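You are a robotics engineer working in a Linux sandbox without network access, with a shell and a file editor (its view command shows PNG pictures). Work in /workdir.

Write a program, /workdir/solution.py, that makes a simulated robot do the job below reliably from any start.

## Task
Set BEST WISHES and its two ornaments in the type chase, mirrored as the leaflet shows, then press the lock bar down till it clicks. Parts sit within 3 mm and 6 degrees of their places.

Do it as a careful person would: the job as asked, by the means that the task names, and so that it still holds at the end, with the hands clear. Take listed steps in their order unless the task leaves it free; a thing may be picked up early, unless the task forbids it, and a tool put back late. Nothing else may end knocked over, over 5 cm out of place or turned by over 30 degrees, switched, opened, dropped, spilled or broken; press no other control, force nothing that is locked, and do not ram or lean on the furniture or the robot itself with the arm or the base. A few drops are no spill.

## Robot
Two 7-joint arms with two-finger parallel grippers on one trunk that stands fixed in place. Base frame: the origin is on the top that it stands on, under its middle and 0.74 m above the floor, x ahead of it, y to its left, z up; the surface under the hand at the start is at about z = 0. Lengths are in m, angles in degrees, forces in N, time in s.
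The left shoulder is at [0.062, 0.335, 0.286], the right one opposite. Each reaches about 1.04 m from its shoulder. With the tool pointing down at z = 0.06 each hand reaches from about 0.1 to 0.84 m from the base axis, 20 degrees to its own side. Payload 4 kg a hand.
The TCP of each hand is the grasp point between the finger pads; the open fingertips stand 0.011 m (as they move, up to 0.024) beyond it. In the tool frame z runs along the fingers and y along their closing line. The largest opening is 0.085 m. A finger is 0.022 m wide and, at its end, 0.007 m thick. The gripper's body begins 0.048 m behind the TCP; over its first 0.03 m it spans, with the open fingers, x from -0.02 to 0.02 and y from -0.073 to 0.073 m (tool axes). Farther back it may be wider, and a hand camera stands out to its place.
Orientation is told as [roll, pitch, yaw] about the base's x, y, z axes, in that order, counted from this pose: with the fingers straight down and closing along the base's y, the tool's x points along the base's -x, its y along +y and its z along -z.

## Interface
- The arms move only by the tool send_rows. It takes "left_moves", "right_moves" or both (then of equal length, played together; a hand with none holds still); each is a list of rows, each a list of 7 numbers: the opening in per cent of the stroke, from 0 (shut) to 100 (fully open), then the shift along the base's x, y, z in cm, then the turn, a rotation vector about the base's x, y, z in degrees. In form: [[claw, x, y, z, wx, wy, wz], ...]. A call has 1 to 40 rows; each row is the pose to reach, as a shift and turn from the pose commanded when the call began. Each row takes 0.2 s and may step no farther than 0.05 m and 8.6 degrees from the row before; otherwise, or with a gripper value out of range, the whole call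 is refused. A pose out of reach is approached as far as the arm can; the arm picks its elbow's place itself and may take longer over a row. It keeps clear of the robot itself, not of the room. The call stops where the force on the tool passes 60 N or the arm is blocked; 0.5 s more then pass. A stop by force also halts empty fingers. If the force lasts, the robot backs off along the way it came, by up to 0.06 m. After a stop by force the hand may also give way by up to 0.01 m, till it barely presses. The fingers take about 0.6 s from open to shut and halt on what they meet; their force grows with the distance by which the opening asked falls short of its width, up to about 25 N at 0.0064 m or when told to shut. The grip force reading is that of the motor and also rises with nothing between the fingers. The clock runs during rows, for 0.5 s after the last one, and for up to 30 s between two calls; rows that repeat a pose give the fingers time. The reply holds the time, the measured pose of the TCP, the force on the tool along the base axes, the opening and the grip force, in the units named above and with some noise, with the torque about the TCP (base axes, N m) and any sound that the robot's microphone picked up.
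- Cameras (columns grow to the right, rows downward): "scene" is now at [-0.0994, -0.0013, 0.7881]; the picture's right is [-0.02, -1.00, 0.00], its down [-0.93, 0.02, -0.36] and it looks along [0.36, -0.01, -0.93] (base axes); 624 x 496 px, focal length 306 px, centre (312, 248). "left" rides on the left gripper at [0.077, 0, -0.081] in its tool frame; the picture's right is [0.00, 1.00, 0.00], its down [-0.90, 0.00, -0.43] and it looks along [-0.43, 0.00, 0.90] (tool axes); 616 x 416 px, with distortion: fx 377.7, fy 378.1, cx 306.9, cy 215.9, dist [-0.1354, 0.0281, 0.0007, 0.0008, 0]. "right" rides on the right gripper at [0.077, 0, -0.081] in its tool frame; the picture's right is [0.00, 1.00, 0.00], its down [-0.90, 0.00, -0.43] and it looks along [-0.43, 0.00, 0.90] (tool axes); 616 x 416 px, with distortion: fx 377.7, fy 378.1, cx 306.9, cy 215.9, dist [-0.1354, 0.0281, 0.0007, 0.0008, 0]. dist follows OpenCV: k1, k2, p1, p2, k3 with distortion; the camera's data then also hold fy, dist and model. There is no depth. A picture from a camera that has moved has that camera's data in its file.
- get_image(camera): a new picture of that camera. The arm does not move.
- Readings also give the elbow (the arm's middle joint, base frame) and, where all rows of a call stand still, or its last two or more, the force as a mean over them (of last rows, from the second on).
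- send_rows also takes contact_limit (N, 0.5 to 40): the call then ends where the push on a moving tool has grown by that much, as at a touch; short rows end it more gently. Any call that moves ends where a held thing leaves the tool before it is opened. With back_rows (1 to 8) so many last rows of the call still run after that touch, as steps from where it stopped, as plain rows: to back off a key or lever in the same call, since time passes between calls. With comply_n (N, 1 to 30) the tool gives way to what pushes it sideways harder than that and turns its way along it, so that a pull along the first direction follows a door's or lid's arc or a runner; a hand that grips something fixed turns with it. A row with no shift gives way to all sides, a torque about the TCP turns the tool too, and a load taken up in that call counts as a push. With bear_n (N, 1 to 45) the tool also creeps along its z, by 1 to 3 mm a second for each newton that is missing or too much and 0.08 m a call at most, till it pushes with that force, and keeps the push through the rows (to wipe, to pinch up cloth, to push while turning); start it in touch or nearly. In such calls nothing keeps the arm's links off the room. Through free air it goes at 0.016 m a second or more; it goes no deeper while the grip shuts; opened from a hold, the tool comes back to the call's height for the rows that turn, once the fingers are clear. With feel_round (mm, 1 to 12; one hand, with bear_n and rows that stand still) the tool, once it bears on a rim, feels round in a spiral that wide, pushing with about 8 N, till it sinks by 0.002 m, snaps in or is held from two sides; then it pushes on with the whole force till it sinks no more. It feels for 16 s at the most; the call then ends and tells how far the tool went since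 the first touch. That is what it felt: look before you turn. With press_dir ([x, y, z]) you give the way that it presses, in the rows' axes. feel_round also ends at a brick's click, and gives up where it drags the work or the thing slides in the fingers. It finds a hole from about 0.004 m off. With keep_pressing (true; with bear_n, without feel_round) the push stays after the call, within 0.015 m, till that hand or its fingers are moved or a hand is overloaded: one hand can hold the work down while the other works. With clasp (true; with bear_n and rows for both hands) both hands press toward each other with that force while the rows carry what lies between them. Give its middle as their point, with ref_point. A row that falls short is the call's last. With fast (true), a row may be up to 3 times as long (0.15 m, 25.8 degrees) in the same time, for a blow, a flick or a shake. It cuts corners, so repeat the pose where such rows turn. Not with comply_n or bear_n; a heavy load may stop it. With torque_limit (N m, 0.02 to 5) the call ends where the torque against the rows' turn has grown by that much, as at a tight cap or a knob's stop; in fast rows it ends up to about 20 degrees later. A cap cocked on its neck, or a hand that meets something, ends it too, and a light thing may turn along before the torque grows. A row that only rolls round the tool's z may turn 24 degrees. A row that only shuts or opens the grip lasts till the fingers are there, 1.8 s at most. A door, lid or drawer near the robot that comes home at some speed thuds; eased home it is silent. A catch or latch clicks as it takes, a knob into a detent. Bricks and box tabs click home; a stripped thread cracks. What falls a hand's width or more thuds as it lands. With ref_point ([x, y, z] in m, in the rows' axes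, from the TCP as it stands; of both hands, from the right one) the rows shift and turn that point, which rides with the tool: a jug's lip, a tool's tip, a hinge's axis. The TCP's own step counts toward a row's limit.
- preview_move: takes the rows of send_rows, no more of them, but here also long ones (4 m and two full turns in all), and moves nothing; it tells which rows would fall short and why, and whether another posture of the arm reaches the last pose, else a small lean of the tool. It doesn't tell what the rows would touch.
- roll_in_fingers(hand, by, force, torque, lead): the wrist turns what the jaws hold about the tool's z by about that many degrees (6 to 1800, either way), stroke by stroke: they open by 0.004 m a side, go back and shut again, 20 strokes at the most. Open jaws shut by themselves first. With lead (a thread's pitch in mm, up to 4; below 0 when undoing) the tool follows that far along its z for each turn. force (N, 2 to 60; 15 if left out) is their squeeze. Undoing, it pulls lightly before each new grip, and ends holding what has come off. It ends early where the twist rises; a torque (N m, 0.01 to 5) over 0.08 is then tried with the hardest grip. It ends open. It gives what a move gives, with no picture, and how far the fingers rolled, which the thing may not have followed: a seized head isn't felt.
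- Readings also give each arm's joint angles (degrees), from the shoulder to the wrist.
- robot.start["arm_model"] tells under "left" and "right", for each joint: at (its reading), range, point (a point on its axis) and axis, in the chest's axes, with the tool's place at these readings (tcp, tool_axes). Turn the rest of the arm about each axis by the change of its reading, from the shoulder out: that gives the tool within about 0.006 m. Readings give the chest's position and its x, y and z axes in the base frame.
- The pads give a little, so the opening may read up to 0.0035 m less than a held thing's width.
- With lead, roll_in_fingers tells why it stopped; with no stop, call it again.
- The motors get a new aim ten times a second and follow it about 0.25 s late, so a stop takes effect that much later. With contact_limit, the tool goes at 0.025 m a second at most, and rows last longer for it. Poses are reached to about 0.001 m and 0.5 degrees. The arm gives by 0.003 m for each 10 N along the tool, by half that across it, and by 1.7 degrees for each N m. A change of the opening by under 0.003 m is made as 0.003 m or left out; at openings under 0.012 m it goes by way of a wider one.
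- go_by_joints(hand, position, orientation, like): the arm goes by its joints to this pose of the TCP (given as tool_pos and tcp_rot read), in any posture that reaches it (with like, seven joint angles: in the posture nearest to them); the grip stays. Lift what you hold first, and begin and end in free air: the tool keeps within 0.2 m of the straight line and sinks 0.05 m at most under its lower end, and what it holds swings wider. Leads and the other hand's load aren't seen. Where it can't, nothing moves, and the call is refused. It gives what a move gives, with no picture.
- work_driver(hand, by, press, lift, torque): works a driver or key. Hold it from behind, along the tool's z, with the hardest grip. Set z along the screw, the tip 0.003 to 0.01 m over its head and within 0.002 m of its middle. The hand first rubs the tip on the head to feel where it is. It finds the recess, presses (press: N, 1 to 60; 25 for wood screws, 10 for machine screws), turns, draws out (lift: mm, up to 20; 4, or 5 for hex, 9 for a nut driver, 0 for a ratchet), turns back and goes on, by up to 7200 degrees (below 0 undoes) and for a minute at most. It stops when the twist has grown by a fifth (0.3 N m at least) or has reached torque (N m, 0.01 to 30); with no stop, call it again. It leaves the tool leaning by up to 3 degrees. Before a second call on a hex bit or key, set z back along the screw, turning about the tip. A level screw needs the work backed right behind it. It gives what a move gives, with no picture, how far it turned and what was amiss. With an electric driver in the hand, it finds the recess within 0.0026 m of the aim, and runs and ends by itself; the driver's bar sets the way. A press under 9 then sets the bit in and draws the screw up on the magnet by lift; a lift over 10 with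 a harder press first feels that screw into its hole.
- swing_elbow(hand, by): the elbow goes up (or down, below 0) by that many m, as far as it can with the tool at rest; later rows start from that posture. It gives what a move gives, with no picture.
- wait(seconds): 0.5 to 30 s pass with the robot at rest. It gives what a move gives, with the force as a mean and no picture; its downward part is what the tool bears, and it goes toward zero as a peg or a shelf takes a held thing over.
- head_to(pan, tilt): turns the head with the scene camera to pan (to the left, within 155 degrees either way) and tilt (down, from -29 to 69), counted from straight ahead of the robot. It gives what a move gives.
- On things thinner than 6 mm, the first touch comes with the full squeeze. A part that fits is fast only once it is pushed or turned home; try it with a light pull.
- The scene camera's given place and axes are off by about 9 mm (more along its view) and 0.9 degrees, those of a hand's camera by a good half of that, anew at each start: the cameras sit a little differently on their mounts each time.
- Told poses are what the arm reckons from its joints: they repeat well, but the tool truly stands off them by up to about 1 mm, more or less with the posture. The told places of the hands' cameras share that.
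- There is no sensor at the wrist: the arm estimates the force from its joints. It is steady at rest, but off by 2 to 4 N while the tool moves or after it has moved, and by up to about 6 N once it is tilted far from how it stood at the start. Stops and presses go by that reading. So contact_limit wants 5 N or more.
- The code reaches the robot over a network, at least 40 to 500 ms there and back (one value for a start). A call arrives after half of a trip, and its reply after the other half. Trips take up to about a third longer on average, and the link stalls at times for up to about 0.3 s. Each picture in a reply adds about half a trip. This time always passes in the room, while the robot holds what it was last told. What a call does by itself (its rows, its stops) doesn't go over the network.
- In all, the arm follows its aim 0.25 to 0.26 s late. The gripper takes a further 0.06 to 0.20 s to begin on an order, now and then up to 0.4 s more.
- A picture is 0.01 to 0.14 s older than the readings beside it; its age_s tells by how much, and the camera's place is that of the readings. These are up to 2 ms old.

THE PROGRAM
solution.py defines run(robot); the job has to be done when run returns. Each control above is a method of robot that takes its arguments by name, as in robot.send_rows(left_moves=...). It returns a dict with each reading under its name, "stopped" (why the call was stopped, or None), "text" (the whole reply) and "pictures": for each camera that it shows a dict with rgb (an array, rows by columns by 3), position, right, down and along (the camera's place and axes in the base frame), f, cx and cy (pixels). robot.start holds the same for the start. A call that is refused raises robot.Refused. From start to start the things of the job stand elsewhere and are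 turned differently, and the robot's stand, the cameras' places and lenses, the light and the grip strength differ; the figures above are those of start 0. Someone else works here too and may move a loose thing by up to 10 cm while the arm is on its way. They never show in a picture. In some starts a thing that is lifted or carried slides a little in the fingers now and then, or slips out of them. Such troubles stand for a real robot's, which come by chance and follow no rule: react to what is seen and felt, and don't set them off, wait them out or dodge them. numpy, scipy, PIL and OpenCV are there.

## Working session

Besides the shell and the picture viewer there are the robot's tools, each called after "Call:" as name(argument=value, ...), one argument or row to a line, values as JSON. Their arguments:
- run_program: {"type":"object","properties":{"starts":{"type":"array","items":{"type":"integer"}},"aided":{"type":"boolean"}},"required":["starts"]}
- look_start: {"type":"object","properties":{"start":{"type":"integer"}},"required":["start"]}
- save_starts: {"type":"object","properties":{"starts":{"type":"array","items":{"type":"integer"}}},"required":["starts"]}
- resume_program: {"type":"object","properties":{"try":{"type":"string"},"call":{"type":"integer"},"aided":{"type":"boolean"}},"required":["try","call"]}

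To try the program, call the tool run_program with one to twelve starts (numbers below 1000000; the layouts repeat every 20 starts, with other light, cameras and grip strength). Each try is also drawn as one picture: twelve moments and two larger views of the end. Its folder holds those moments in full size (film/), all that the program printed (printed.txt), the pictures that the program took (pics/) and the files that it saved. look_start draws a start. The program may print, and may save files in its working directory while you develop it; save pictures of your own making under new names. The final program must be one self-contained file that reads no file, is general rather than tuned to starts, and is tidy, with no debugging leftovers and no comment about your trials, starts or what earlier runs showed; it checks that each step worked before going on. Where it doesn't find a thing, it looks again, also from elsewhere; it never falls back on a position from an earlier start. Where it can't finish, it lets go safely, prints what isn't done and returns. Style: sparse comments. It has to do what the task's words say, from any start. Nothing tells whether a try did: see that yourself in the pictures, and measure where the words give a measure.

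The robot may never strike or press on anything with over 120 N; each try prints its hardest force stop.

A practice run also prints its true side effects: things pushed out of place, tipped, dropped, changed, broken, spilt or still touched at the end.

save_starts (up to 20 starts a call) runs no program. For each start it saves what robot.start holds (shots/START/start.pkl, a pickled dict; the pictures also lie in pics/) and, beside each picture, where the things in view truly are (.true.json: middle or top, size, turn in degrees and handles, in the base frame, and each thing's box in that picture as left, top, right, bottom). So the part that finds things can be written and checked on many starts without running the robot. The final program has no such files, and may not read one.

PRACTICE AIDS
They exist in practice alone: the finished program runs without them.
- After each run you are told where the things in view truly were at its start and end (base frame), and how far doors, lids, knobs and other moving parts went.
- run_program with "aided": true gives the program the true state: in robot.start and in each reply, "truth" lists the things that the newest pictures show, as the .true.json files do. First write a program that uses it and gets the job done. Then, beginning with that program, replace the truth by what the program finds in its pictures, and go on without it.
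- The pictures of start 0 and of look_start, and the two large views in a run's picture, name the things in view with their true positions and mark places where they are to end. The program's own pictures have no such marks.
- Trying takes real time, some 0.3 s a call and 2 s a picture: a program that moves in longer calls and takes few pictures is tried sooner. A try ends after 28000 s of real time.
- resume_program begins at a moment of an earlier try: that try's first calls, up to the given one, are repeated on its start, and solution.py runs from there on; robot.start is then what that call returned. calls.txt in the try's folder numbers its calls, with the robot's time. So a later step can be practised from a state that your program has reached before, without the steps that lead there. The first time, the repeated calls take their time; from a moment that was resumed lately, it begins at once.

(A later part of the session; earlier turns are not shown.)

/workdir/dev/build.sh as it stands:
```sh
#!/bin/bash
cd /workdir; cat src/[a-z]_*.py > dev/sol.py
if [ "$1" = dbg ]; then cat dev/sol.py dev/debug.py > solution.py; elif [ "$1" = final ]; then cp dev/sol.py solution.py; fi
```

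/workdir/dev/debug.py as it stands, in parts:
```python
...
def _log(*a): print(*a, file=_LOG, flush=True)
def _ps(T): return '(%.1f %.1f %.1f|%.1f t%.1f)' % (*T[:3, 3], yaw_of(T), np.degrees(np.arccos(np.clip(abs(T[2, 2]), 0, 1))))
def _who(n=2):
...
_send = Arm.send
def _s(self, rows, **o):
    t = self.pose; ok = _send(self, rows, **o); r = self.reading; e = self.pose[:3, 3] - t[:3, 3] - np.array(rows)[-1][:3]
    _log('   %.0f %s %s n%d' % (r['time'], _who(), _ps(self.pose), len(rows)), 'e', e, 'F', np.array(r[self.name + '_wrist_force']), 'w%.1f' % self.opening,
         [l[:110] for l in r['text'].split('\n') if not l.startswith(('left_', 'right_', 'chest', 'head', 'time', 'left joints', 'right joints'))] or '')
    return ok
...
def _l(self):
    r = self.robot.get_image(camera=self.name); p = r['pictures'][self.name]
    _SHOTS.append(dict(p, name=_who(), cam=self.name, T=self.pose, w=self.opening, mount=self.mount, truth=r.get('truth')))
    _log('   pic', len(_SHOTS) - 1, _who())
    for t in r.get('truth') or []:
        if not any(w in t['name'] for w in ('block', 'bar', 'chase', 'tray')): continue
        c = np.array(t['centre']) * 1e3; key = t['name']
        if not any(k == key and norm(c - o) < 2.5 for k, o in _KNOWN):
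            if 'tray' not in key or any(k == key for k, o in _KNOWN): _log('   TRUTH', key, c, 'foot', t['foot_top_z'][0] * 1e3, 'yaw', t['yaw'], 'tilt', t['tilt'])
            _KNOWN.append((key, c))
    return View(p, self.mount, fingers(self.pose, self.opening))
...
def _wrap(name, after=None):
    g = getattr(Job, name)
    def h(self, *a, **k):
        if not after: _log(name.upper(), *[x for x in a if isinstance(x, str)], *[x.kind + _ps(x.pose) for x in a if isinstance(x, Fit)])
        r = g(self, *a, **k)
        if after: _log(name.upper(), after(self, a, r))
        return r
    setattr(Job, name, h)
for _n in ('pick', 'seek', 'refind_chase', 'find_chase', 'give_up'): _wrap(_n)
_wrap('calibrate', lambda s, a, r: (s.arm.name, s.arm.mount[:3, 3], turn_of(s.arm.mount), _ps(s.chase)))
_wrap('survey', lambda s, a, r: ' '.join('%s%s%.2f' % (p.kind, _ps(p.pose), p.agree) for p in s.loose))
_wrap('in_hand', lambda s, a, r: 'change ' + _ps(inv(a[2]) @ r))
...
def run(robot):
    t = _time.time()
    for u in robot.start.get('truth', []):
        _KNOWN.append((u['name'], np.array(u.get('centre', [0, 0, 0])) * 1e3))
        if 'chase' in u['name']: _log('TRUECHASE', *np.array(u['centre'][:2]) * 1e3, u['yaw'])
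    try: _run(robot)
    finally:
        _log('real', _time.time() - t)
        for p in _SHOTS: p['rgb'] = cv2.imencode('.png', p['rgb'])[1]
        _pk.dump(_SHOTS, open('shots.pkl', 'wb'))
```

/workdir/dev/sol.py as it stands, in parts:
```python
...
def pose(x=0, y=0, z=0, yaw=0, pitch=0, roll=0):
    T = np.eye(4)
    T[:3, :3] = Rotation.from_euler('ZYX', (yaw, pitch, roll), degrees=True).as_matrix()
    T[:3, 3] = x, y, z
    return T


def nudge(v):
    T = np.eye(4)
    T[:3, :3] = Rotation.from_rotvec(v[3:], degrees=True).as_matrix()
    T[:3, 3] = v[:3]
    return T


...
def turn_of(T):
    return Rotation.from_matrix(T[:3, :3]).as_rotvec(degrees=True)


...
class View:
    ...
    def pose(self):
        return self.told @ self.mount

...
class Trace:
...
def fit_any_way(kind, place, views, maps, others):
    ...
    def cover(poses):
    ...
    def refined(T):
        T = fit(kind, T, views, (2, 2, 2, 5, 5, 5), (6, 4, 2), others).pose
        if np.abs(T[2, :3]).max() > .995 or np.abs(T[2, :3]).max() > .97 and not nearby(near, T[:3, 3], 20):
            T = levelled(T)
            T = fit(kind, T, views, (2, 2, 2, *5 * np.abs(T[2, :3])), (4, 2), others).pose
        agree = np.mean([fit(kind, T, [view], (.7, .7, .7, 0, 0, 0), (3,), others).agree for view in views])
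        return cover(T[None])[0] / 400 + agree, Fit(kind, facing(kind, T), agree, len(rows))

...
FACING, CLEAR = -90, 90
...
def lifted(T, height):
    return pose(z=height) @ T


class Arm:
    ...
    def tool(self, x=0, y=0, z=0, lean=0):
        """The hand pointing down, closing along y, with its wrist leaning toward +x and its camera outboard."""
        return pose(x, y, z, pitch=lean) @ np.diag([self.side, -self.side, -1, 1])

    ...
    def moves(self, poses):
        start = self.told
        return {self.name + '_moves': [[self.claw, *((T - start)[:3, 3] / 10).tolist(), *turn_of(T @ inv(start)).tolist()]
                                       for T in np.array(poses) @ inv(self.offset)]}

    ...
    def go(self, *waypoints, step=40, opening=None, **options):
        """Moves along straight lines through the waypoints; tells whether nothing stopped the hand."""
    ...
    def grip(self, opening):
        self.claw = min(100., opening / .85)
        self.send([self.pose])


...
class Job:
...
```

```bash
cd /workdir && python - <<'E'
p='src/d_strays.py'; s=open(p).read()
s=s.replace("return cover(T[None])[0] / 400 + agree,","return 7.5 * cover(T[None])[0] / np.abs(rows[:, 3:]).sum() + agree,")
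open(p,'w').write(s)
p='dev/debug.py'; s=open(p).read()
s=s.replace("t = self.pose; ok = _send(self, rows, **o); r = self.reading; e = self.pose[:3, 3] - t[:3, 3] - np.array(rows)[-1][:3]","ok = _send(self, rows, **o); r = self.reading; e = (self.pose - rows[-1])[:3, 3]")
s=s.replace("np.arccos(np.clip(abs(T[2, 2]), 0, 1))))","np.arccos(np.clip(T[2, 2] * (sign or np.sign(T[2, 2])), -1, 1))))").replace("def _ps(T):","def _ps(T, sign=0):")
s=s.replace("x.kind + _ps(x.pose) for","x.kind + _ps(x.pose, 1) for")
s=s.replace("_wrap('survey', lambda s, a, r: ' '.join('%s%s%.2f' % (p.kind, _ps(p.pose), p.agree) for p in s.loose))","""_wrap('survey', lambda s, a, r: ' '.join('%s%s%.2f' % (p.kind, _ps(p.pose), p.agree) for p in r))
_wrap('plan', lambda s, a, r: '%s span %.1f opening %.1f' % (r.arm.name, r.span, r.opening) + ('' if r.rest is None else ' ROUNDABOUT ' + _ps(a[0].pose @ r.grasp) + ' -> ' + _ps(r.rest) + ' part ' + _ps(r.rest @ inv(r.grasp), 1)))
_faw = fit_any_way
def fit_any_way(kind, place, views, *a):
    sc, f = _faw(kind, place, views, *a); _log('EXAMINE', kind, place, len(views), 'views', _ps(f.pose, 1), 'mid', (f.pose @ pose(z=11.5))[:3, 3], 'score %.2f agree %.2f' % (sc, f.agree)); return sc, f
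_cf = Arm.can_follow
def _c(self, *w):
    t = self.robot.preview_move(**self.moves(w))['text']
    if 'short' in t: _log('   PREVIEW', _ps(w[1]), _ps(w[-1]), t[:200])
    return 'short' not in t
Arm.can_follow = _c""")
s=s.replace("s.arm.mount[:3, 3], turn_of(s.arm.mount), _ps(s.chase))","s.arm.mount[:3, 3], turn_of(s.arm.mount), s.arm.offset[:3, 3], _ps(s.chase))")
s=s.replace("""        for p in _SHOTS: p['rgb']""","""        _SHOTS[:] = _SHOTS[:400]
        for p in _SHOTS: p['rgb']""")
s=s.replace("T=self.pose, w=","T=self.pose, grey=self.grey, w=")
open(p,'w').write(s)
E
cat > dev/drop2.py <<'E'

# ======== stress test: parts dropped on purpose ========
_insert = Job.insert; _DROPPED = set(); _RNG = []
def _ins(self, kind, place, held):
    if not _RNG: _RNG.append(np.random.default_rng(int(abs(self.chase[0, 3] * 100))))
    rng = _RNG[0]
    if len(self.done) not in _DROPPED:
        _DROPPED.add(len(self.done))
        if rng.random() < _P:
            arm = self.arm; here = arm.pose @ held; goal = self.chase @ lifted(place, 33)
            u = rng.choice([rng.uniform(.1, .7), rng.uniform(.7, 1)])
            X = here.copy(); X[:3, 3] += u * (goal - here)[:3, 3]
            v = rng.normal(size=3); v[2] = 0; v *= rng.choice([0, 10, 25]) / norm(v)
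            X = lifted(X, 8 if v.any() else 0) @ nudge([0, 0, 0, *v])
            Y = X.copy(); Y[:3, 3] -= (goal - here)[:3, 3] / norm((goal - here)[:3, 3]) * 70
            arm.go(Y @ inv(held), step=25)
            d = (X - Y)[:3, 3] / 10
            arm.reading = self.robot.send_rows(**{arm.name + '_moves': [[0 if k < 2 else 100, *(d * k / 3.5).tolist(), 0, 0, 0] for k in range(1, 6)]})
            _log('DROP', kind, _ps(X)); arm.grip(0)
            return False
    return _insert(self, kind, place, held)
Job.insert = _ins
E
cat > dev/side.py <<'E'

_cal = Job.calibrate
def _cal2(self):
    _cal(self)
    if self.arm.name == 'right':
        self.robot.head_to(pan=0, tilt=40); self.arm.go(pose(300, 0, 420, FACING) @ self.arm.tool(), opening=41)
        p = self.robot.get_image(camera='scene')['pictures']['scene']; _pk.dump((p, self.arm.pose), open('side.pkl', 'wb')); self.robot.head_to(pan=0, tilt=68)
Job.calibrate = _cal2
E
dev/build.sh; (cat dev/sol.py dev/debug.py dev/drop2.py dev/side.py; echo "_P = .5") > solution.py; python -c "import solution"; cat > dev/ev.sh <<'E'
#!/bin/bash
for d in "$@"; do echo "== $d"; grep -E "^(DROP|EXAMINE|GIVE|REFIND|real)|ROUNDABOUT|PREVIEW|heard.*(thud|crack)|stopped" $d/log.txt | grep -v "changed by as much" | cut -c1-${W:-190}; done
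E
chmod +x dev/ev.sh
```

```text
(no output)
```

Call:
run_program(
  starts=[1,2,10],
  aided=true,
)

```text
start 1: the program ran to its end; ended at 603 s after 338 calls; force stops 0; side effects: none; picture: runs/012_start1/film.png
truly, at the start (base frame, m): type chase middle [0.27, 0.102, 0.01], turned -102.0 degrees; heart ornament block middle [0.325, -0.175, 0.016], turned -90.0 degrees; letter t block middle [0.255, 0.307, 0.016], turned -90.0 degrees; letter s block middle [0.255, -0.28, 0.016], turned -90.0 degrees; letter e block middle [0.325, 0.253, 0.016], turned -90.0 degrees; letter b block middle [0.255, 0.361, 0.016], turned -90.0 degrees; daisy ornament block middle [0.325, -0.23, 0.016], turned -90.0 degrees; letter s block middle [0.325, 0.307, 0.016], turned -90.0 degrees; letter e block middle [0.325, -0.28, 0.016], turned -90.0 degrees; letter h block middle [0.255, -0.175, 0.016], turned -90.0 degrees; letter s block middle [0.325, 0.361, 0.016], turned -90.0 degrees; letter i block middle [0.255, 0.253, 0.016], turned -90.0 degrees; letter w block middle [0.255, -0.23, 0.016], turned -90.0 degrees; lock bar middle [0.29, -0.324, 0.02], turned -90.0 degrees; type leaflet middle [0.533, 0.0, 0.133], turned -81.0 degrees; cream napkin middle [0.363, -0.531, 0.028], its own corners [[0.467, -0.483, 0.015], [0.466, -0.555, 0.005], [0.266, -0.599, 0.049], [0.332, -0.457, 0.005]], 28% lying open
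truly, at the end (base frame, m): type chase middle [0.27, 0.102, 0.01], turned -102.0 degrees; heart ornament block middle [0.305, 0.156, 0.022], turned -102.0 degrees; letter t block middle [0.301, 0.137, 0.022], turned -102.0 degrees; letter s block middle [0.298, 0.118, 0.022], turned -102.0 degrees; letter e block middle [0.325, 0.253, 0.016], turned -90.0 degrees; letter b block middle [0.29, 0.082, 0.022], turned -102.0 degrees; daisy ornament block middle [0.285, 0.061, 0.022], turned -102.0 degrees; letter s block middle [0.26, 0.167, 0.022], turned -102.0 degrees; letter e block middle [0.293, 0.101, 0.022], turned -102.0 degrees; letter h block middle [0.255, -0.175, 0.016], turned -90.0 degrees; letter s block middle [0.325, 0.361, 0.016], turned -90.0 degrees; letter i block middle [0.255, 0.253, 0.016], turned -90.0 degrees; letter w block middle [0.255, -0.23, 0.016], turned -90.0 degrees; lock bar middle [0.29, -0.324, 0.02], turned -90.0 degrees
Stopped: E is not to be found. Not done: E, H, S, I, W, bar.

start 2: the program ran to its end; ended at 1201 s after 671 calls; force stops 0; side effects: none; picture: runs/012_start2/film.png
truly, at the start (base frame, m): type chase middle [0.233, 0.049, 0.01], turned -104.0 degrees; heart ornament block middle [0.275, -0.225, 0.016], turned -90.0 degrees; letter t block middle [0.205, 0.257, 0.016], turned -90.0 degrees; letter s block middle [0.205, -0.33, 0.016], turned -90.0 degrees; letter e block middle [0.275, 0.203, 0.016], turned -90.0 degrees; letter b block middle [0.205, 0.311, 0.016], turned -90.0 degrees; daisy ornament block middle [0.275, -0.28, 0.016], turned -90.0 degrees; letter s block middle [0.275, 0.257, 0.016], turned -90.0 degrees; letter e block middle [0.275, -0.33, 0.016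], turned -90.0 degrees; letter h block middle [0.205, -0.225, 0.016], turned -90.0 degrees; letter s block middle [0.275, 0.311, 0.016], turned -90.0 degrees; letter i block middle [0.205, 0.203, 0.016], turned -90.0 degrees; letter w block middle [0.205, -0.28, 0.016], turned -90.0 degrees; lock bar middle [0.24, -0.374, 0.02], turned -90.0 degrees; type leaflet middle [0.496, -0.028, 0.133], turned -85.0 degrees; linen tub middle [0.35, -0.57, 0.035], turned -90.0 degrees
truly, at the end (base frame, m): type chase middle [0.233, 0.049, 0.01], turned -104.0 degrees; heart ornament block middle [0.271, 0.102, 0.022], turned -104.0 degrees; letter t block middle [0.266, 0.082, 0.022], turned -104.0 degrees; letter s block middle [0.261, 0.064, 0.022], turned -104.0 degrees; letter e block middle [0.256, 0.047, 0.022], turned -104.0 degrees; letter b block middle [0.251, 0.028, 0.022], turned -104.0 degrees; daisy ornament block middle [0.246, 0.008, 0.022], turned -104.0 degrees; letter s block middle [0.226, 0.115, 0.022], turned -104.0 degrees; letter e block middle [0.222, 0.097, 0.022], turned -104.0 degrees; letter h block middle [0.217, 0.078, 0.022], turned -104.0 degrees; letter s block middle [0.212, 0.058, 0.022], turned -104.0 degrees; letter i block middle [0.208, 0.042, 0.022], turned -104.0 degrees; letter w block middle [0.202, 0.022, 0.022], turned -104.0 degrees; lock bar middle [0.218, -0.01, 0.026], turned -105.0 degrees
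The forme is set and the bar has clicked.

start 10: the program ran to its end; ended at 876 s after 542 calls; force stops 0; side effects: none; picture: runs/012_start10/film.png
truly, at the start (base frame, m): type chase middle [0.224, 0.146, 0.01], turned -101.0 degrees; heart ornament block middle [0.275, -0.125, 0.016], turned -90.0 degrees; letter t block middle [0.202, 0.352, 0.016], turned -87.0 degrees; letter s block middle [0.205, -0.23, 0.016], turned -90.0 degrees; letter e block middle [0.274, 0.302, 0.016], turned -87.0 degrees; letter b block middle [0.199, 0.406, 0.016], turned -87.0 degrees; daisy ornament block middle [0.275, -0.18, 0.016], turned -90.0 degrees; letter s block middle [0.272, 0.356, 0.016], turned -87.0 degrees; letter e block middle [0.275, -0.23, 0.016], turned -90.0 degrees; letter h block middle [0.205, -0.125, 0.016], turned -90.0 degrees; letter s block middle [0.269, 0.41, 0.016], turned -87.0 degrees; letter i block middle [0.205, 0.298, 0.016], turned -87.0 degrees; letter w block middle [0.205, -0.18, 0.016], turned -90.0 degrees; lock bar middle [0.24, -0.274, 0.02], turned -90.0 degrees; type leaflet middle [0.491, 0.047, 0.133], turned -83.0 degrees; green type tray middle [0.24, -0.195, 0.006], turned -90.0 degrees
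truly, at the end (base frame, m): type chase middle [0.224, 0.146, 0.01], turned -101.0 degrees; heart ornament block middle [0.259, 0.2, 0.022], turned -101.0 degrees; letter t block middle [0.255, 0.18, 0.022], turned -101.0 degrees; letter s block middle [0.251, 0.162, 0.022], turned -101.0 degrees; letter e block middle [0.248, 0.144, 0.022], turned -101.0 degrees; letter b block middle [0.13, -0.018, 0.013], turned -180.0 degrees; daisy ornament block middle [0.275, -0.18, 0.016], turned -90.0 degrees; letter s block middle [0.272, 0.356, 0.016], turned -87.0 degrees; letter e block middle [0.275, -0.23, 0.016], turned -90.0 degrees; letter h block middle [0.204, -0.122, 0.016], turned -89.0 degrees; letter s block middle [0.269, 0.41, 0.016], turned -87.0 degrees; letter i block middle [0.205, 0.298, 0.016], turned -87.0 degrees; letter w block middle [0.205, -0.18, 0.016], turned -90.0 degrees; lock bar middle [0.24, -0.274, 0.02], turned -90.0 degrees
Stopped: B could not be set. Not done: B, daisy, S, E, H, S, I, W, bar.
```

```bash
cd /workdir && dev/ev.sh runs/012_start1 runs/012_start2 runs/012_start10 | cut -c1-175; grep -h CALIB runs/012_*/log.txt
```

```text
== runs/012_start1
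DROP heart (309.4 68.9 42.9|-90.2 t0.0)
EXAMINE heart [331.6   8.4  15. ] 4 views (320.4 8.9 11.1|62.7 t90.0) mid [331.9   8.7  11.1] score 2.57 agree 0.97
PLAN left span 25.0 opening 41.0 ROUNDABOUT (331.9 8.7 39.4|179.0 t0.0) -> (130.0 -83.2 39.1|-90.0 t0.0) part (130.0 -94.7 10.8|90.0 t90.0)
EXAMINE heart [130.  -85.9  15. ] 3 views (130.1 -95.9 10.7|-163.6 t90.0) mid [130.2 -84.4  10.7] score 2.65 agree 1.00
PLAN right span 25.0 opening 41.0 ROUNDABOUT (130.3 -68.8 29.3|89.6 t40.0) -> (134.8 152.8 27.1|105.0 t50.0) part (130.0 170.8 0.0|-75.0 t0.0)
PLAN right span 21.7 opening 37.7 ROUNDABOUT (130.4 169.0 36.3|-165.2 t0.0) -> (130.0 -84.2 31.9|15.0 t0.0) part (130.0 -84.2 0.0|-75.0 t0.0)
EXAMINE E [44. 16. 15.] 3 views (34.7 18.2 24.0|15.3 t155.1) mid [34.4 23.1 13.5] score 1.24 agree 0.00
   448 examine<seek<h (316.0 477.6 93.3|-79.2 t24.0) n11 e [  1.  -28.4   3.3] F [-0.1  1.4 -1. ] w85.0 ['the left forearm leant on something, up to 50 N', 'hardest press of b
EXAMINE E [356. 396.  15.] 2 views (344.0 394.1 22.8|92.5 t129.7) mid [352.3 397.2  15.4] score 1.43 agree 0.19
   456 examine<seek<h (314.0 475.6 93.3|-78.5 t23.8) n11 e [ -1.  -30.4   3.3] F [0.8 1.1 0.2] w85.0 ['the left forearm leant on something, up to 45 N', 'hardest press of base
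EXAMINE E [320. 396.  15.] 2 views (317.9 394.1 23.1|89.1 t149.7) mid [322.  398.2  13.2] score 1.36 agree 0.23
   520 look_down_on<seek<h (224.6 282.9 169.8|-90.4 t17.6) n17 e [ -45.4 -187.1   -0.2] F [ 0.1 -0.4  0.3] w85.0 ['the left upper arm leant on something, up to 50 N', 'hardest
   526 look_down_on<seek<h (212.2 307.2 169.3|-90.9 t16.6) n7 e [  82.2 -162.8   -0.7] F [1.  0.1 0.8] w85.0 ['the left upper arm leant on something, up to 67 N', 'hardest pre
EXAMINE E [ 72. 344.  15.] 4 views (20.4 312.4 40.9|71.1 t126.6) mid [ 17.3 321.1  34.1] score 2.19 agree 0.00
EXAMINE E [   0. -320.   15.] 4 views (8.2 -330.6 14.0|58.4 t78.1) mid [  -2.9 -328.6   16.3] score 1.84 agree 0.00
GIVE_UP
real 397.1660273075104
== runs/012_start2
DROP heart (270.2 74.3 43.1|-90.3 t0.0)
EXAMINE heart [271.4  28.2  24.9] 3 views (271.0 29.9 19.8|-92.3 t0.0) mid [271.   29.9  31.3] score 2.47 agree 0.98
DROP T (244.7 139.0 43.3|-89.9 t0.0)
EXAMINE T [227.  161.1  15. ] 4 views (233.7 154.5 11.4|-92.8 t67.7) mid [226.6 162.4  15.7] score 2.53 agree 0.92
   PREVIEW (192.5 190.4 53.7|104.9 t49.3) (130.0 109.8 41.8|90.0 t20.0) right hand would fall short: row 1, 2, 3, 4, 5 (row 1: the arm would meet the other arm; short by 0.04 
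   PREVIEW (192.5 190.4 53.7|104.9 t49.3) (127.1 110.2 41.8|75.0 t20.0) right hand would fall short: row 1, 2, 3, 4, 5 (row 1: the arm would meet the other arm; short by 0.04 
PLAN right span 23.0 opening 28.0 ROUNDABOUT (241.3 161.9 40.7|45.3 t24.1) -> (148.5 -98.1 30.7|15.0 t30.0) part (132.7 -114.3 9.1|74.4 t90.0)
EXAMINE T [ 129.9 -106.1   15. ] 3 views (127.4 -96.1 8.8|57.2 t90.0) mid [ 129.9 -107.3    8.8] score 2.46 agree 0.94
PLAN left span 25.0 opening 36.0 ROUNDABOUT (132.5 -119.1 29.8|-77.5 t30.0) -> (184.8 -86.3 28.4|-105.0 t50.0) part (180.5 -102.4 1.5|-105.0 t10.0)
EXAMINE T [ 180.  -100.1   15. ] 3 views (181.1 -100.9 23.4|-104.7 t180.0) mid [ 181.1 -100.9   11.9] score 2.74 agree 1.00
   PREVIEW (143.6 -91.0 44.4|-14.7 t50.0) (130.0 -118.9 31.3|-90.0 t40.0) left hand would fall short: row 1, 2, 3, 4, 5, 6 (row 1: the arm would meet the robot's body; short b
   PREVIEW (143.6 -91.0 44.4|-14.7 t50.0) (126.2 -118.4 31.3|-105.0 t40.0) left hand would fall short: row 1, 2, 3, 4, 5, 6 (row 1: the arm would meet the robot's body; short 
   PREVIEW (149.7 -92.6 50.6|165.3 t40.0) (184.6 -86.9 28.3|-105.0 t50.0) left hand would fall short: row 1, 2, 3, 4, 5 (row 1: the arm would meet the robot's body; short by 0
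   PREVIEW (149.7 -92.6 50.6|165.3 t40.0) (234.6 -101.9 28.3|-105.0 t50.0) left hand would fall short: row 1, 2, 3, 4, 5 (row 1: the arm would meet the robot's body; short by 
   PREVIEW (189.3 -69.6 50.4|-104.7 t40.0) (130.0 -118.7 29.1|-90.0 t40.0) left hand would fall short: row 5, 6 (row 5: the arm would meet the other arm; short by 0.006 m and 
   PREVIEW (149.7 -92.6 50.6|-14.7 t40.0) (130.0 -119.0 32.7|-90.0 t40.0) left hand would fall short: row 1, 2, 3, 4, 5, 6 (row 1: the arm would meet the robot's body; short b
   PREVIEW (172.9 -132.1 50.4|-104.7 t40.0) (133.8 -90.0 29.1|-105.0 t40.0) left hand would fall short: row 1, 2, 3, 4, 5 (row 1: the arm would meet the other arm; short by 0.
   PREVIEW (189.3 -69.6 50.4|-104.7 t40.0) (126.2 -118.2 29.1|-105.0 t40.0) left hand would fall short: row 5, 6 (row 5: the arm would meet the other arm; short by 0.009 m and
   PREVIEW (149.7 -92.6 50.6|-14.7 t40.0) (126.2 -118.4 32.7|-105.0 t40.0) left hand would fall short: row 1, 2, 3, 4, 5, 6 (row 1: the arm would meet the robot's body; short 
   PREVIEW (172.9 -132.1 50.4|-104.7 t40.0) (230.0 -104.5 29.1|-90.0 t40.0) left hand would fall short: row 1, 2, 3, 4, 5 (row 1: the arm would meet the other arm; short by 0.
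   PREVIEW (174.7 -125.2 55.4|-104.7 t30.0) (184.6 -87.1 26.1|-105.0 t50.0) left hand would fall short: row 2, 3 (row 2: the arm would meet the other arm; short by 0.023 m and
PLAN left span 18.2 opening 34.2 ROUNDABOUT (169.2 -97.8 33.2|165.3 t30.0) -> (184.6 -86.9 29.7|-105.0 t50.0) part (182.7 -94.1 15.9|-15.0 t100.0)
EXAMINE T [ 180.9 -100.4   15. ] 3 views (184.3 -91.3 12.6|165.6 t90.0) mid [ 181.5 -102.4   12.6] score 2.44 agree 0.94
   PREVIEW (173.4 -133.9 51.4|-104.4 t40.0) (111.8 -99.3 27.3|-15.0 t50.0) left hand would fall short: row 1, 2, 3, 4, 5, 6 (row 1: the arm would meet the other arm; short by 
   PREVIEW (173.4 -133.9 51.4|-104.4 t40.0) (111.2 -104.1 27.3|0.0 t50.0) left hand would fall short: row 1, 2, 3, 4, 5 (row 1: the arm would meet the other arm; short by 0.00
   PREVIEW (175.7 -125.0 52.9|-104.4 t30.0) (114.9 -100.1 26.6|-15.0 t50.0) left hand would fall short: row 2, 5, 6 (row 2: the arm would meet the other arm; short by 0.036 m 
   PREVIEW (175.7 -125.0 52.9|-104.4 t30.0) (114.4 -104.1 26.6|0.0 t50.0) left hand would fall short: row 2 (row 2: the arm would meet the other arm; short by 0.036 m and 0.0 
   PREVIEW (177.5 -117.9 56.4|-104.4 t20.0) (115.1 -100.1 28.1|-15.0 t50.0) left hand would fall short: row 5, 6 (row 5: the arm would meet the robot's body; short by 0.021 m 
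PLAN left span 18.2 opening 34.2 ROUNDABOUT (179.7 -109.3 31.9|-104.4 t20.0) -> (114.6 -104.1 28.1|0.0 t50.0) part (126.4 -104.1 4.1|-90.0 t20.0)
   PREVIEW (124.3 -106.8 36.9|-89.6 t0.0) (264.0 78.7 45.8|-104.4 t0.0) left hand would fall short: row 1, 2, 3 (row 1: the arm would meet the robot's body; short by 0.035 m a
DROP E (260.0 82.1 43.0|-89.9 t0.0)
EXAMINE E [261.8 132.9  25.2] 3 views (261.5 130.8 20.3|-130.4 t0.0) mid [261.5 130.8  31.8] score 2.34 agree 0.95
PLAN left span 17.4 opening 33.4 ROUNDABOUT (256.9 134.7 52.4|-40.4 t0.0) -> (124.2 -102.6 32.1|-15.0 t0.0) part (130.0 -104.1 0.0|-105.0 t0.0)
DROP B (248.4 45.0 51.0|-91.2 t25.0)
EXAMINE B [219.4  88.   15. ] 3 views (230.4 82.0 22.4|-102.5 t90.0) mid [219.2  84.5  22.4] score 2.12 agree 0.78
PLAN right span 20.4 opening 28.4 ROUNDABOUT (209.2 86.7 40.2|167.5 t30.0) -> (145.0 -108.2 26.6|165.0 t50.0) part (131.8 -104.6 2.1|-105.0 t10.0)
DROP daisy (249.4 -31.1 51.1|-90.0 t10.0)
EXAMINE daisy [258.  -80.9  15. ] 4 views (267.9 -82.6 12.5|87.1 t90.0) mid [256.4 -82.   12.5] score 2.37 agree 0.93
   PREVIEW (239.2 -81.1 59.9|177.1 t20.0) (112.3 -99.4 30.6|-15.0 t50.0) left hand would fall short: row 5, 6 (row 5: the arm would meet the robot's body; short by 0.041 m and
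   PREVIEW (239.2 -81.1 59.9|177.1 t20.0) (111.6 -104.1 30.6|0.0 t50.0) left hand would fall short: row 5, 6 (row 5: the arm would meet the robot's body; short by 0.052 m and 
   PREVIEW (236.4 -81.0 59.2|-2.9 t30.0) (110.7 -109.3 29.8|-165.0 t40.0) left hand would fall short: row 5, 6 (row 5: joint 6, 7 at its end (1 is at the shoulder); short by 0
PLAN left span 22.4 opening 33.4 ROUNDABOUT (249.4 -81.6 36.6|-2.9 t30.0) -> (149.3 -109.3 29.8|-15.0 t40.0) part (133.5 -105.1 4.1|75.0 t20.0)
DROP S (260.2 215.5 43.1|-90.3 t0.0)
DROP S (235.3 155.0 51.1|-93.0 t25.0)
EXAMINE S [280. 276.  15.] 4 views (288.3 279.3 16.4|120.9 t90.0) mid [278.5 273.4  16.4] score 1.82 agree 0.91
   PREVIEW (245.9 253.9 56.0|30.9 t50.0) (107.8 -98.2 29.5|165.0 t40.0) right hand would fall short: row 5, 6 (row 5: the arm would meet the robot's body; short by 0.087 m and
   PREVIEW (245.9 253.9 56.0|30.9 t50.0) (107.0 -104.1 29.5|180.0 t40.0) right hand would fall short: row 5, 6 (row 5: the arm would meet the robot's body; short by 0.083 m an
   PREVIEW (254.5 259.1 59.0|30.9 t40.0) (110.5 -98.9 28.4|165.0 t40.0) right hand would fall short: row 5, 6 (row 5: the arm would meet the robot's body; short by 0.085 m and
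   PREVIEW (254.5 259.1 59.0|30.9 t40.0) (109.8 -104.1 28.4|180.0 t40.0) right hand would fall short: row 5, 6 (row 5: the arm would meet the robot's body; short by 0.085 m an
   PREVIEW (261.2 263.1 63.2|30.9 t30.0) (110.6 -98.9 29.9|165.0 t40.0) right hand would fall short: row 5, 6 (row 5: the arm would meet the robot's body; short by 0.087 m and
   PREVIEW (261.2 263.1 63.2|30.9 t30.0) (110.0 -104.1 29.9|180.0 t40.0) right hand would fall short: row 5, 6 (row 5: the arm would meet the robot's body; short by 0.086 m an
PLAN right span 18.9 opening 34.9 ROUNDABOUT (278.5 273.4 40.9|30.9 t0.0) -> (180.0 -105.1 37.1|90.0 t0.0) part (180.0 -93.6 12.5|-180.0 t90.0)
EXAMINE S [ 180.2 -105.3   15. ] 3 views (180.3 -93.9 11.9|179.5 t90.0) mid [ 180.3 -105.4   11.9] score 2.52 agree 1.00
   PREVIEW (180.0 -137.9 50.6|-90.5 t40.0) (111.8 -99.3 27.3|-15.0 t50.0) left hand would fall short: row 5, 6 (row 5: the arm would meet the robot's body; short by 0.021 m an
   PREVIEW (180.0 -137.9 50.6|-90.5 t40.0) (111.2 -104.1 27.3|0.0 t50.0) left hand would fall short: row 5 (row 5: the arm would meet the robot's body; short by 0.013 m and 21
   PREVIEW (180.1 -128.7 52.2|-90.5 t30.0) (115.0 -100.1 26.6|-15.0 t50.0) left hand would fall short: row 5, 6 (row 5: the arm would meet the robot's body; short by 0.021 m a
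PLAN left span 18.9 opening 34.9 ROUNDABOUT (180.2 -115.7 29.7|-90.5 t30.0) -> (114.4 -104.1 26.6|0.0 t50.0) part (128.2 -104.1 2.1|-90.0 t10.0)
   PREVIEW (126.9 -106.9 36.4|-90.3 t0.0) (210.3 54.3 45.8|-104.3 t0.0) left hand would fall short: row 1, 2, 3 (row 1: the arm would meet the robot's body; short by 0.037 m a
DROP W (202.2 11.3 51.0|-92.5 t25.0)
EXAMINE W [192.1  -0.4  15. ] 3 views (191.1 -6.1 28.3|-16.8 t89.8) mid [194.5   4.9  28.3] score 2.68 agree 1.00
   PREVIEW (180.8 34.1 77.3|59.4 t37.6) (101.6 -104.1 29.9|0.0 t50.0) right hand would fall short: row 5, 6 (row 5: the arm would meet the robot's body; short by 0.064 m and 4
PLAN right span 25.0 opening 33.0 ROUNDABOUT (185.7 19.0 56.6|59.4 t37.6) -> (151.6 -104.1 29.9|0.0 t50.0) part (178.2 -104.1 2.4|0.0 t10.0)
real 637.1596682071686
== runs/012_start10
DROP heart (270.2 -54.7 51.0|-87.9 t25.0)
DROP S (217.4 -117.9 43.5|-90.3 t0.0)
PLAN left span 25.0 opening 33.0 ROUNDABOUT (199.8 -147.7 38.0|-96.1 t0.0) -> (130.0 -17.4 35.8|-90.0 t0.0) part (130.0 -17.4 0.0|-90.0 t0.0)
DROP E (250.7 168.3 51.0|-87.7 t9.8)
EXAMINE E [286. 260.  15.] 4 views (282.3 269.6 9.4|143.1 t90.0) mid [285.7 258.6   9.4] score 2.48 agree 0.88
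PLAN right span 25.0 opening 41.0 ROUNDABOUT (288.4 250.1 36.9|107.1 t30.0) -> (130.0 5.1 31.5|90.0 t40.0) part (130.0 -13.8 2.9|-90.0 t20.0)
DROP B (238.6 145.1 43.0|-86.9 t0.0)
EXAMINE B [204.5 181.2  15. ] 4 views (214.0 175.3 34.2|-100.5 t135.6) mid [206.1 176.9  26. ] score 2.80 agree 0.98
PLAN right span 20.4 opening 31.4 ROUNDABOUT (194.3 178.8 42.7|168.9 t35.6) -> (130.0 -19.9 32.7|90.0 t10.0) part (130.0 -27.9 12.5|-180.0 t90.0)
EXAMINE B [130.4 -17.   15. ] 3 views (130.2 -6.5 12.2|179.5 t90.0) mid [130.1 -18.   12.2] score 1.79 agree 0.71
   PREVIEW (129.8 -50.4 50.8|-90.5 t40.0) (111.9 -12.5 27.3|-15.0 t50.0) left hand would fall short: row 5, 6 (row 5: the arm would meet the robot's body; short by 0.01 m and 
   PREVIEW (129.8 -50.4 50.8|-90.5 t40.0) (111.2 -17.4 27.3|0.0 t50.0) left hand would fall short: row 5, 6 (row 5: the arm would meet the robot's body; short by 0.01 m and 48
   PREVIEW (129.9 -41.2 52.4|-90.5 t30.0) (115.0 -13.3 26.6|-15.0 t50.0) left hand would fall short: row 5, 6 (row 5: the arm would meet the robot's body; short by 0.008 m and
   PREVIEW (129.9 -41.2 52.4|-90.5 t30.0) (114.5 -17.4 26.6|0.0 t50.0) left hand would fall short: row 5, 6 (row 5: the arm would meet the robot's body; short by 0.009 m and 5
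   PREVIEW (130.0 -33.9 55.9|-90.5 t20.0) (115.2 -13.4 28.1|-15.0 t50.0) left hand would fall short: row 5, 6 (row 5: the arm would meet the robot's body; short by 0.007 m and
   PREVIEW (130.0 -33.9 55.9|-90.5 t20.0) (114.6 -17.4 28.1|0.0 t50.0) left hand would fall short: row 5, 6 (row 5: the arm would meet the robot's body; short by 0.008 m and 4
   PREVIEW (129.8 -58.9 54.4|-90.5 t50.0) (105.4 -10.8 32.5|-15.0 t40.0) left hand would fall short: row 1, 2, 3, 4, 5, 6 (row 1: the arm would meet the other arm; short by 0.
   PREVIEW (129.8 -58.9 54.4|-90.5 t50.0) (104.5 -17.4 32.5|0.0 t40.0) left hand would fall short: row 1, 2, 3, 4, 5, 6 (row 1: the arm would meet the other arm; short by 0.03
PLAN left span 20.4 opening 36.4 ROUNDABOUT (130.1 -18.0 32.7|-90.5 t0.0) -> (130.0 -18.4 33.0|-90.0 t0.0) part (130.0 -6.9 12.5|-180.0 t90.0)
EXAMINE B [129.9 -20.7  15. ] 3 views (129.9 -29.7 12.4|0.1 t90.0) mid [129.9 -18.2  12.4] score 2.55 agree 1.00
   PREVIEW (129.8 14.3 51.0|90.1 t40.0) (111.9 -22.2 27.3|15.0 t50.0) right hand would fall short: row 6 (row 6: the arm would meet the robot's body; short by 0.031 m and 0.0 
   PREVIEW (129.8 14.3 51.0|90.1 t40.0) (111.2 -17.4 27.3|0.0 t50.0) right hand would fall short: row 5, 6 (row 5: the arm would meet the robot's body; short by 0.013 m and 52
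   PREVIEW (129.8 5.1 52.6|90.1 t30.0) (115.0 -21.4 26.6|15.0 t50.0) right hand would fall short: row 6 (row 6: the arm would meet the robot's body; short by 0.026 m and 0.0 d
   PREVIEW (129.8 5.1 52.6|90.1 t30.0) (114.5 -17.4 26.6|0.0 t50.0) right hand would fall short: row 5, 6 (row 5: the arm would meet the robot's body; short by 0.009 m and 44.
   PREVIEW (129.9 -2.3 56.1|90.1 t20.0) (115.2 -21.3 28.1|15.0 t50.0) right hand would fall short: row 6 (row 6: the arm would meet the robot's body; short by 0.025 m and 0.0 
   PREVIEW (129.9 -2.3 56.1|90.1 t20.0) (114.6 -17.4 28.1|0.0 t50.0) right hand would fall short: row 5, 6 (row 5: the arm would meet the robot's body; short by 0.009 m and 42
   PREVIEW (129.8 22.8 54.6|90.1 t50.0) (105.4 -24.0 32.5|15.0 t40.0) right hand would fall short: row 1, 2, 5, 6 (row 1: the arm would meet the other arm; short by 0.019 m an
   PREVIEW (129.8 22.8 54.6|90.1 t50.0) (104.5 -17.4 32.5|0.0 t40.0) right hand would fall short: row 1, 2, 5, 6 (row 1: the arm would meet the other arm; short by 0.019 m and
PLAN right span 20.4 opening 36.4 ROUNDABOUT (129.9 -18.2 32.9|90.1 t0.0) -> (130.0 -16.4 33.0|90.0 t0.0) part (130.0 -27.9 12.5|0.0 t90.0)
EXAMINE B [130.5 -18.3  15. ] 3 views (130.4 -7.9 12.0|0.2 t90.0) mid [130.4 -19.4  12. ] score 1.81 agree 0.68
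PLAN left span 20.4 opening 36.4 ROUNDABOUT (130.5 -35.1 30.7|-89.8 t40.0) -> (146.3 -8.0 27.3|-150.0 t50.0) part (130.0 -17.4 0.0|-60.0 t0.0)
EXAMINE B [130.2 -18.4  15. ] 3 views (130.6 -18.0 23.6|119.5 t180.0) mid [130.6 -18.   12.1] score 2.76 agree 1.00
PLAN left span 20.4 opening 36.4 ROUNDABOUT (146.9 -8.7 27.9|-150.5 t50.0) -> (130.0 -32.1 31.3|-90.0 t40.0) part (130.0 -27.9 12.5|-180.0 t90.0)
EXAMINE B [130.1 -15.8  15. ] 3 views (130.0 -27.4 12.6|0.4 t90.0) mid [129.9 -15.9  12.6] score 2.59 agree 1.00
   PREVIEW (129.7 16.5 51.3|90.4 t40.0) (111.9 -22.2 27.3|15.0 t50.0) right hand would fall short: row 6 (row 6: the arm would meet the robot's body; short by 0.034 m and 0.0 
   PREVIEW (129.7 16.5 51.3|90.4 t40.0) (111.2 -17.4 27.3|0.0 t50.0) right hand would fall short: row 5, 6 (row 5: the arm would meet the robot's body; short by 0.013 m and 52
   PREVIEW (129.8 7.3 52.9|90.4 t30.0) (115.0 -21.4 26.6|15.0 t50.0) right hand would fall short: row 6 (row 6: the arm would meet the robot's body; short by 0.029 m and 0.0 d
   PREVIEW (129.8 7.3 52.9|90.4 t30.0) (114.5 -17.4 26.6|0.0 t50.0) right hand would fall short: row 5, 6 (row 5: the arm would meet the robot's body; short by 0.01 m and 46.0
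   PREVIEW (129.8 -0.0 56.3|90.4 t20.0) (115.2 -21.3 28.1|15.0 t50.0) right hand would fall short: row 6 (row 6: the arm would meet the robot's body; short by 0.025 m and 0.0 
   PREVIEW (129.8 -0.0 56.3|90.4 t20.0) (114.6 -17.4 28.1|0.0 t50.0) right hand would fall short: row 5, 6 (row 5: the arm would meet the robot's body; short by 0.01 m and 45.
   PREVIEW (129.7 25.0 54.8|90.4 t50.0) (105.4 -24.0 32.5|15.0 t40.0) right hand would fall short: row 1, 2, 5, 6 (row 1: the arm would meet the other arm; short by 0.021 m an
   PREVIEW (129.7 25.0 54.8|90.4 t50.0) (104.5 -17.4 32.5|0.0 t40.0) right hand would fall short: row 1, 2, 5, 6 (row 1: the arm would meet the other arm; short by 0.021 m and
PLAN right span 20.4 opening 36.4 ROUNDABOUT (129.9 -15.9 33.1|90.4 t0.0) -> (130.0 -16.4 33.0|90.0 t0.0) part (130.0 -27.9 12.5|0.0 t90.0)
EXAMINE B [130.3 -17.5  15. ] 3 views (130.2 -6.7 11.9|-179.8 t90.0) mid [130.3 -18.2  11.9] score 1.77 agree 0.68
   PREVIEW (130.4 -50.7 50.6|-89.8 t40.0) (111.9 -12.5 27.3|-15.0 t50.0) left hand would fall short: row 5, 6 (row 5: the arm would meet the robot's body; short by 0.01 m and 
   PREVIEW (130.4 -50.7 50.6|-89.8 t40.0) (111.2 -17.4 27.3|0.0 t50.0) left hand would fall short: row 5, 6 (row 5: the arm would meet the robot's body; short by 0.01 m and 47
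   PREVIEW (130.4 -41.4 52.2|-89.8 t30.0) (115.0 -13.3 26.6|-15.0 t50.0) left hand would fall short: row 5, 6 (row 5: the arm would meet the robot's body; short by 0.008 m and
   PREVIEW (130.4 -41.4 52.2|-89.8 t30.0) (114.5 -17.4 26.6|0.0 t50.0) left hand would fall short: row 5, 6 (row 5: the arm would meet the robot's body; short by 0.009 m and 5
   PREVIEW (130.3 -34.1 55.6|-89.8 t20.0) (115.2 -13.4 28.1|-15.0 t50.0) left hand would fall short: row 5, 6 (row 5: the arm would meet the robot's body; short by 0.007 m and
   PREVIEW (130.3 -34.1 55.6|-89.8 t20.0) (114.6 -17.4 28.1|0.0 t50.0) left hand would fall short: row 5, 6 (row 5: the arm would meet the robot's body; short by 0.008 m and 4
   PREVIEW (130.4 -59.2 54.1|-89.8 t50.0) (105.4 -10.8 32.5|-15.0 t40.0) left hand would fall short: row 1, 2, 3, 4, 5, 6 (row 1: the arm would meet the other arm; short by 0.
   PREVIEW (130.4 -59.2 54.1|-89.8 t50.0) (104.5 -17.4 32.5|0.0 t40.0) left hand would fall short: row 1, 2, 3, 4, 5, 6 (row 1: the arm would meet the other arm; short by 0.03
PLAN left span 20.4 opening 36.4 ROUNDABOUT (130.3 -18.2 32.4|-89.8 t0.0) -> (130.0 -18.4 33.0|-90.0 t0.0) part (130.0 -6.9 12.5|-180.0 t90.0)
EXAMINE B [129.4 -18.3  15. ] 3 views (129.5 -27.5 12.6|-0.1 t90.0) mid [129.5 -16.   12.6] score 2.57 agree 1.00
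   PREVIEW (129.6 16.4 51.3|89.9 t40.0) (111.9 -22.2 27.3|15.0 t50.0) right hand would fall short: row 6 (row 6: the arm would meet the robot's body; short by 0.031 m and 0.0 
   PREVIEW (129.6 16.4 51.3|89.9 t40.0) (111.2 -17.4 27.3|0.0 t50.0) right hand would fall short: row 5, 6 (row 5: the arm would meet the robot's body; short by 0.013 m and 52
   PREVIEW (129.6 7.2 52.9|89.9 t30.0) (115.0 -21.4 26.6|15.0 t50.0) right hand would fall short: row 6 (row 6: the arm would meet the robot's body; short by 0.026 m and 0.0 d
   PREVIEW (129.6 7.2 52.9|89.9 t30.0) (114.5 -17.4 26.6|0.0 t50.0) right hand would fall short: row 5, 6 (row 5: the arm would meet the robot's body; short by 0.01 m and 44.0
   PREVIEW (129.6 -0.1 56.3|89.9 t20.0) (115.2 -21.3 28.1|15.0 t50.0) right hand would fall short: row 6 (row 6: the arm would meet the robot's body; short by 0.025 m and 0.0 
   PREVIEW (129.6 -0.1 56.3|89.9 t20.0) (114.6 -17.4 28.1|0.0 t50.0) right hand would fall short: row 5, 6 (row 5: the arm would meet the robot's body; short by 0.01 m and 45.
   PREVIEW (129.6 24.9 54.8|89.9 t50.0) (105.4 -24.0 32.5|15.0 t40.0) right hand would fall short: row 1, 2, 5, 6 (row 1: the arm would meet the other arm; short by 0.019 m an
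   PREVIEW (129.6 24.9 54.8|89.9 t50.0) (104.5 -17.4 32.5|0.0 t40.0) right hand would fall short: row 1, 2, 5, 6 (row 1: the arm would meet the other arm; short by 0.019 m and
PLAN right span 20.4 opening 36.4 ROUNDABOUT (129.5 -16.0 33.1|89.9 t0.0) -> (130.0 -16.4 33.0|90.0 t0.0) part (130.0 -27.9 12.5|0.0 t90.0)
EXAMINE B [130.6 -18.5  15. ] 3 views (130.2 -8.3 11.9|-179.1 t90.0) mid [130.4 -19.8  11.9] score 1.76 agree 0.68
   PREVIEW (130.9 -52.3 50.6|-89.1 t40.0) (111.9 -12.5 27.3|-15.0 t50.0) left hand would fall short: row 5, 6 (row 5: the arm would meet the robot's body; short by 0.01 m and 
   PREVIEW (130.9 -52.3 50.6|-89.1 t40.0) (111.2 -17.4 27.3|0.0 t50.0) left hand would fall short: row 5, 6 (row 5: the arm would meet the robot's body; short by 0.011 m and 4
   PREVIEW (130.7 -43.1 52.1|-89.1 t30.0) (115.0 -13.3 26.6|-15.0 t50.0) left hand would fall short: row 5, 6 (row 5: the arm would meet the robot's body; short by 0.008 m and
   PREVIEW (130.7 -43.1 52.1|-89.1 t30.0) (114.5 -17.4 26.6|0.0 t50.0) left hand would fall short: row 5, 6 (row 5: the arm would meet the robot's body; short by 0.009 m and 4
   PREVIEW (130.6 -35.7 55.6|-89.1 t20.0) (115.2 -13.4 28.1|-15.0 t50.0) left hand would fall short: row 5, 6 (row 5: the arm would meet the robot's body; short by 0.007 m and
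   PREVIEW (130.6 -35.7 55.6|-89.1 t20.0) (114.6 -17.4 28.1|0.0 t50.0) left hand would fall short: row 5, 6 (row 5: the arm would meet the robot's body; short by 0.009 m and 5
   PREVIEW (131.0 -60.8 54.1|-89.1 t50.0) (105.4 -10.8 32.5|-15.0 t40.0) left hand would fall short: row 1, 2, 3, 4, 5, 6 (row 1: the arm would meet the other arm; short by 0.
   PREVIEW (131.0 -60.8 54.1|-89.1 t50.0) (104.5 -17.4 32.5|0.0 t40.0) left hand would fall short: row 1, 2, 3, 4, 5, 6 (row 1: the arm would meet the other arm; short by 0.02
PLAN left span 20.4 opening 36.4 ROUNDABOUT (130.4 -19.8 32.4|-89.1 t0.0) -> (130.0 -18.4 33.0|-90.0 t0.0) part (130.0 -6.9 12.5|-180.0 t90.0)
EXAMINE B [130.  -18.1  15. ] 3 views (129.7 -29.1 12.8|-0.4 t90.0) mid [129.8 -17.6  12.8] score 2.56 agree 1.00
   PREVIEW (130.0 14.8 51.5|89.6 t40.0) (111.9 -22.2 27.3|15.0 t50.0) right hand would fall short: row 6 (row 6: the arm would meet the robot's body; short by 0.031 m and 0.0 
   PREVIEW (130.0 14.8 51.5|89.6 t40.0) (111.2 -17.4 27.3|0.0 t50.0) right hand would fall short: row 5, 6 (row 5: the arm would meet the robot's body; short by 0.013 m and 50
   PREVIEW (130.0 5.6 53.1|89.6 t30.0) (115.0 -21.4 26.6|15.0 t50.0) right hand would fall short: row 6 (row 6: the arm would meet the robot's body; short by 0.026 m and 0.0 d
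   PREVIEW (130.0 5.6 53.1|89.6 t30.0) (114.5 -17.4 26.6|0.0 t50.0) right hand would fall short: row 5, 6 (row 5: the arm would meet the robot's body; short by 0.01 m and 44.0
   PREVIEW (129.9 -1.7 56.5|89.6 t20.0) (115.2 -21.3 28.1|15.0 t50.0) right hand would fall short: row 6 (row 6: the arm would meet the robot's body; short by 0.023 m and 0.0 
   PREVIEW (129.9 -1.7 56.5|89.6 t20.0) (114.6 -17.4 28.1|0.0 t50.0) right hand would fall short: row 5, 6 (row 5: the arm would meet the robot's body; short by 0.009 m and 42
   PREVIEW (130.1 23.3 55.0|89.6 t50.0) (105.4 -24.0 32.5|15.0 t40.0) right hand would fall short: row 1, 2, 5, 6 (row 1: the arm would meet the other arm; short by 0.016 m an
   PREVIEW (130.1 23.3 55.0|89.6 t50.0) (104.5 -17.4 32.5|0.0 t40.0) right hand would fall short: row 1, 2, 5, 6 (row 1: the arm would meet the other arm; short by 0.016 m and
PLAN right span 20.4 opening 36.4 ROUNDABOUT (129.8 -17.6 33.3|89.6 t0.0) -> (130.0 -16.4 33.0|90.0 t0.0) part (130.0 -27.9 12.5|0.0 t90.0)
EXAMINE B [129.9 -18.1  15. ] 3 views (129.6 -7.1 11.9|-179.5 t90.0) mid [129.7 -18.6  11.9] score 1.84 agree 0.69
   PREVIEW (130.0 -51.1 50.6|-89.5 t40.0) (111.9 -12.5 27.3|-15.0 t50.0) left hand would fall short: row 5, 6 (row 5: the arm would meet the robot's body; short by 0.01 m and 
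   PREVIEW (130.0 -51.1 50.6|-89.5 t40.0) (111.2 -17.4 27.3|0.0 t50.0) left hand would fall short: row 5, 6 (row 5: the arm would meet the robot's body; short by 0.01 m and 46
   PREVIEW (129.9 -41.8 52.2|-89.5 t30.0) (115.0 -13.3 26.6|-15.0 t50.0) left hand would fall short: row 5, 6 (row 5: the arm would meet the robot's body; short by 0.008 m and
   PREVIEW (129.9 -41.8 52.2|-89.5 t30.0) (114.5 -17.4 26.6|0.0 t50.0) left hand would fall short: row 5, 6 (row 5: the arm would meet the robot's body; short by 0.009 m and 4
   PREVIEW (129.8 -34.5 55.6|-89.5 t20.0) (115.2 -13.4 28.1|-15.0 t50.0) left hand would fall short: row 5, 6 (row 5: the arm would meet the robot's body; short by 0.007 m and
   PREVIEW (129.8 -34.5 55.6|-89.5 t20.0) (114.6 -17.4 28.1|0.0 t50.0) left hand would fall short: row 5, 6 (row 5: the arm would meet the robot's body; short by 0.008 m and 4
   PREVIEW (130.1 -59.6 54.1|-89.5 t50.0) (105.4 -10.8 32.5|-15.0 t40.0) left hand would fall short: row 1, 2, 3, 4, 5, 6 (row 1: the arm would meet the other arm; short by 0.
   PREVIEW (130.1 -59.6 54.1|-89.5 t50.0) (104.5 -17.4 32.5|0.0 t40.0) left hand would fall short: row 1, 2, 3, 4, 5, 6 (row 1: the arm would meet the other arm; short by 0.03
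PLAN left span 20.4 opening 36.4 ROUNDABOUT (129.7 -18.6 32.4|-89.5 t0.0) -> (130.0 -18.4 33.0|-90.0 t0.0) part (130.0 -6.9 12.5|-180.0 t90.0)
EXAMINE B [130.1 -18.   15. ] 3 views (130.3 -29.0 12.8|-179.4 t90.0) mid [130.1 -17.5  12.8] score 2.56 agree 1.00
GIVE_UP
real 518.4669415950775
CALIBRATE ('right', array([-2. , -2.7,  3.7]), array([-0.2,  0.1, -0.1]), array([-2.3,  0.6, -0.2]), '(270.6 99.9 0.0|-102.3 t0.0)')
CALIBRATE ('left', array([ 1.3, -4.4,  6.7]), array([-0.5,  0.3, -0.1]), array([ 1.3,  0.2, -0.1]), '(269.3 101.4 0.0|-102.1 t0.0)')
CALIBRATE ('right', array([-1.9, -2.8,  4.5]), array([0.5, 0.2, 0.3]), array([ 1.6, -2.4,  2.2]), '(221.6 148.2 0.0|-100.9 t0.0)')
CALIBRATE ('left', array([ 2.8, -4.7,  0.7]), array([ 0.2, -0.3, -0.2]), array([0.1, 0.5, 0.2]), '(223.8 146.1 0.0|-101.1 t0.0)')
CALIBRATE ('right', array([ 1.3, -2.7, -0.8]), array([-0.4,  0.3, -0.6]), array([-1.1, -1.3,  0.9]), '(232.7 48.7 0.0|-104.3 t0.0)')
CALIBRATE ('left', array([-1.2, -0.1, -3.5]), array([-0.3, -0.5, -0.4]), array([0.5, 1.1, 0. ]), '(232.6 49.2 0.0|-104.5 t0.0)')
```

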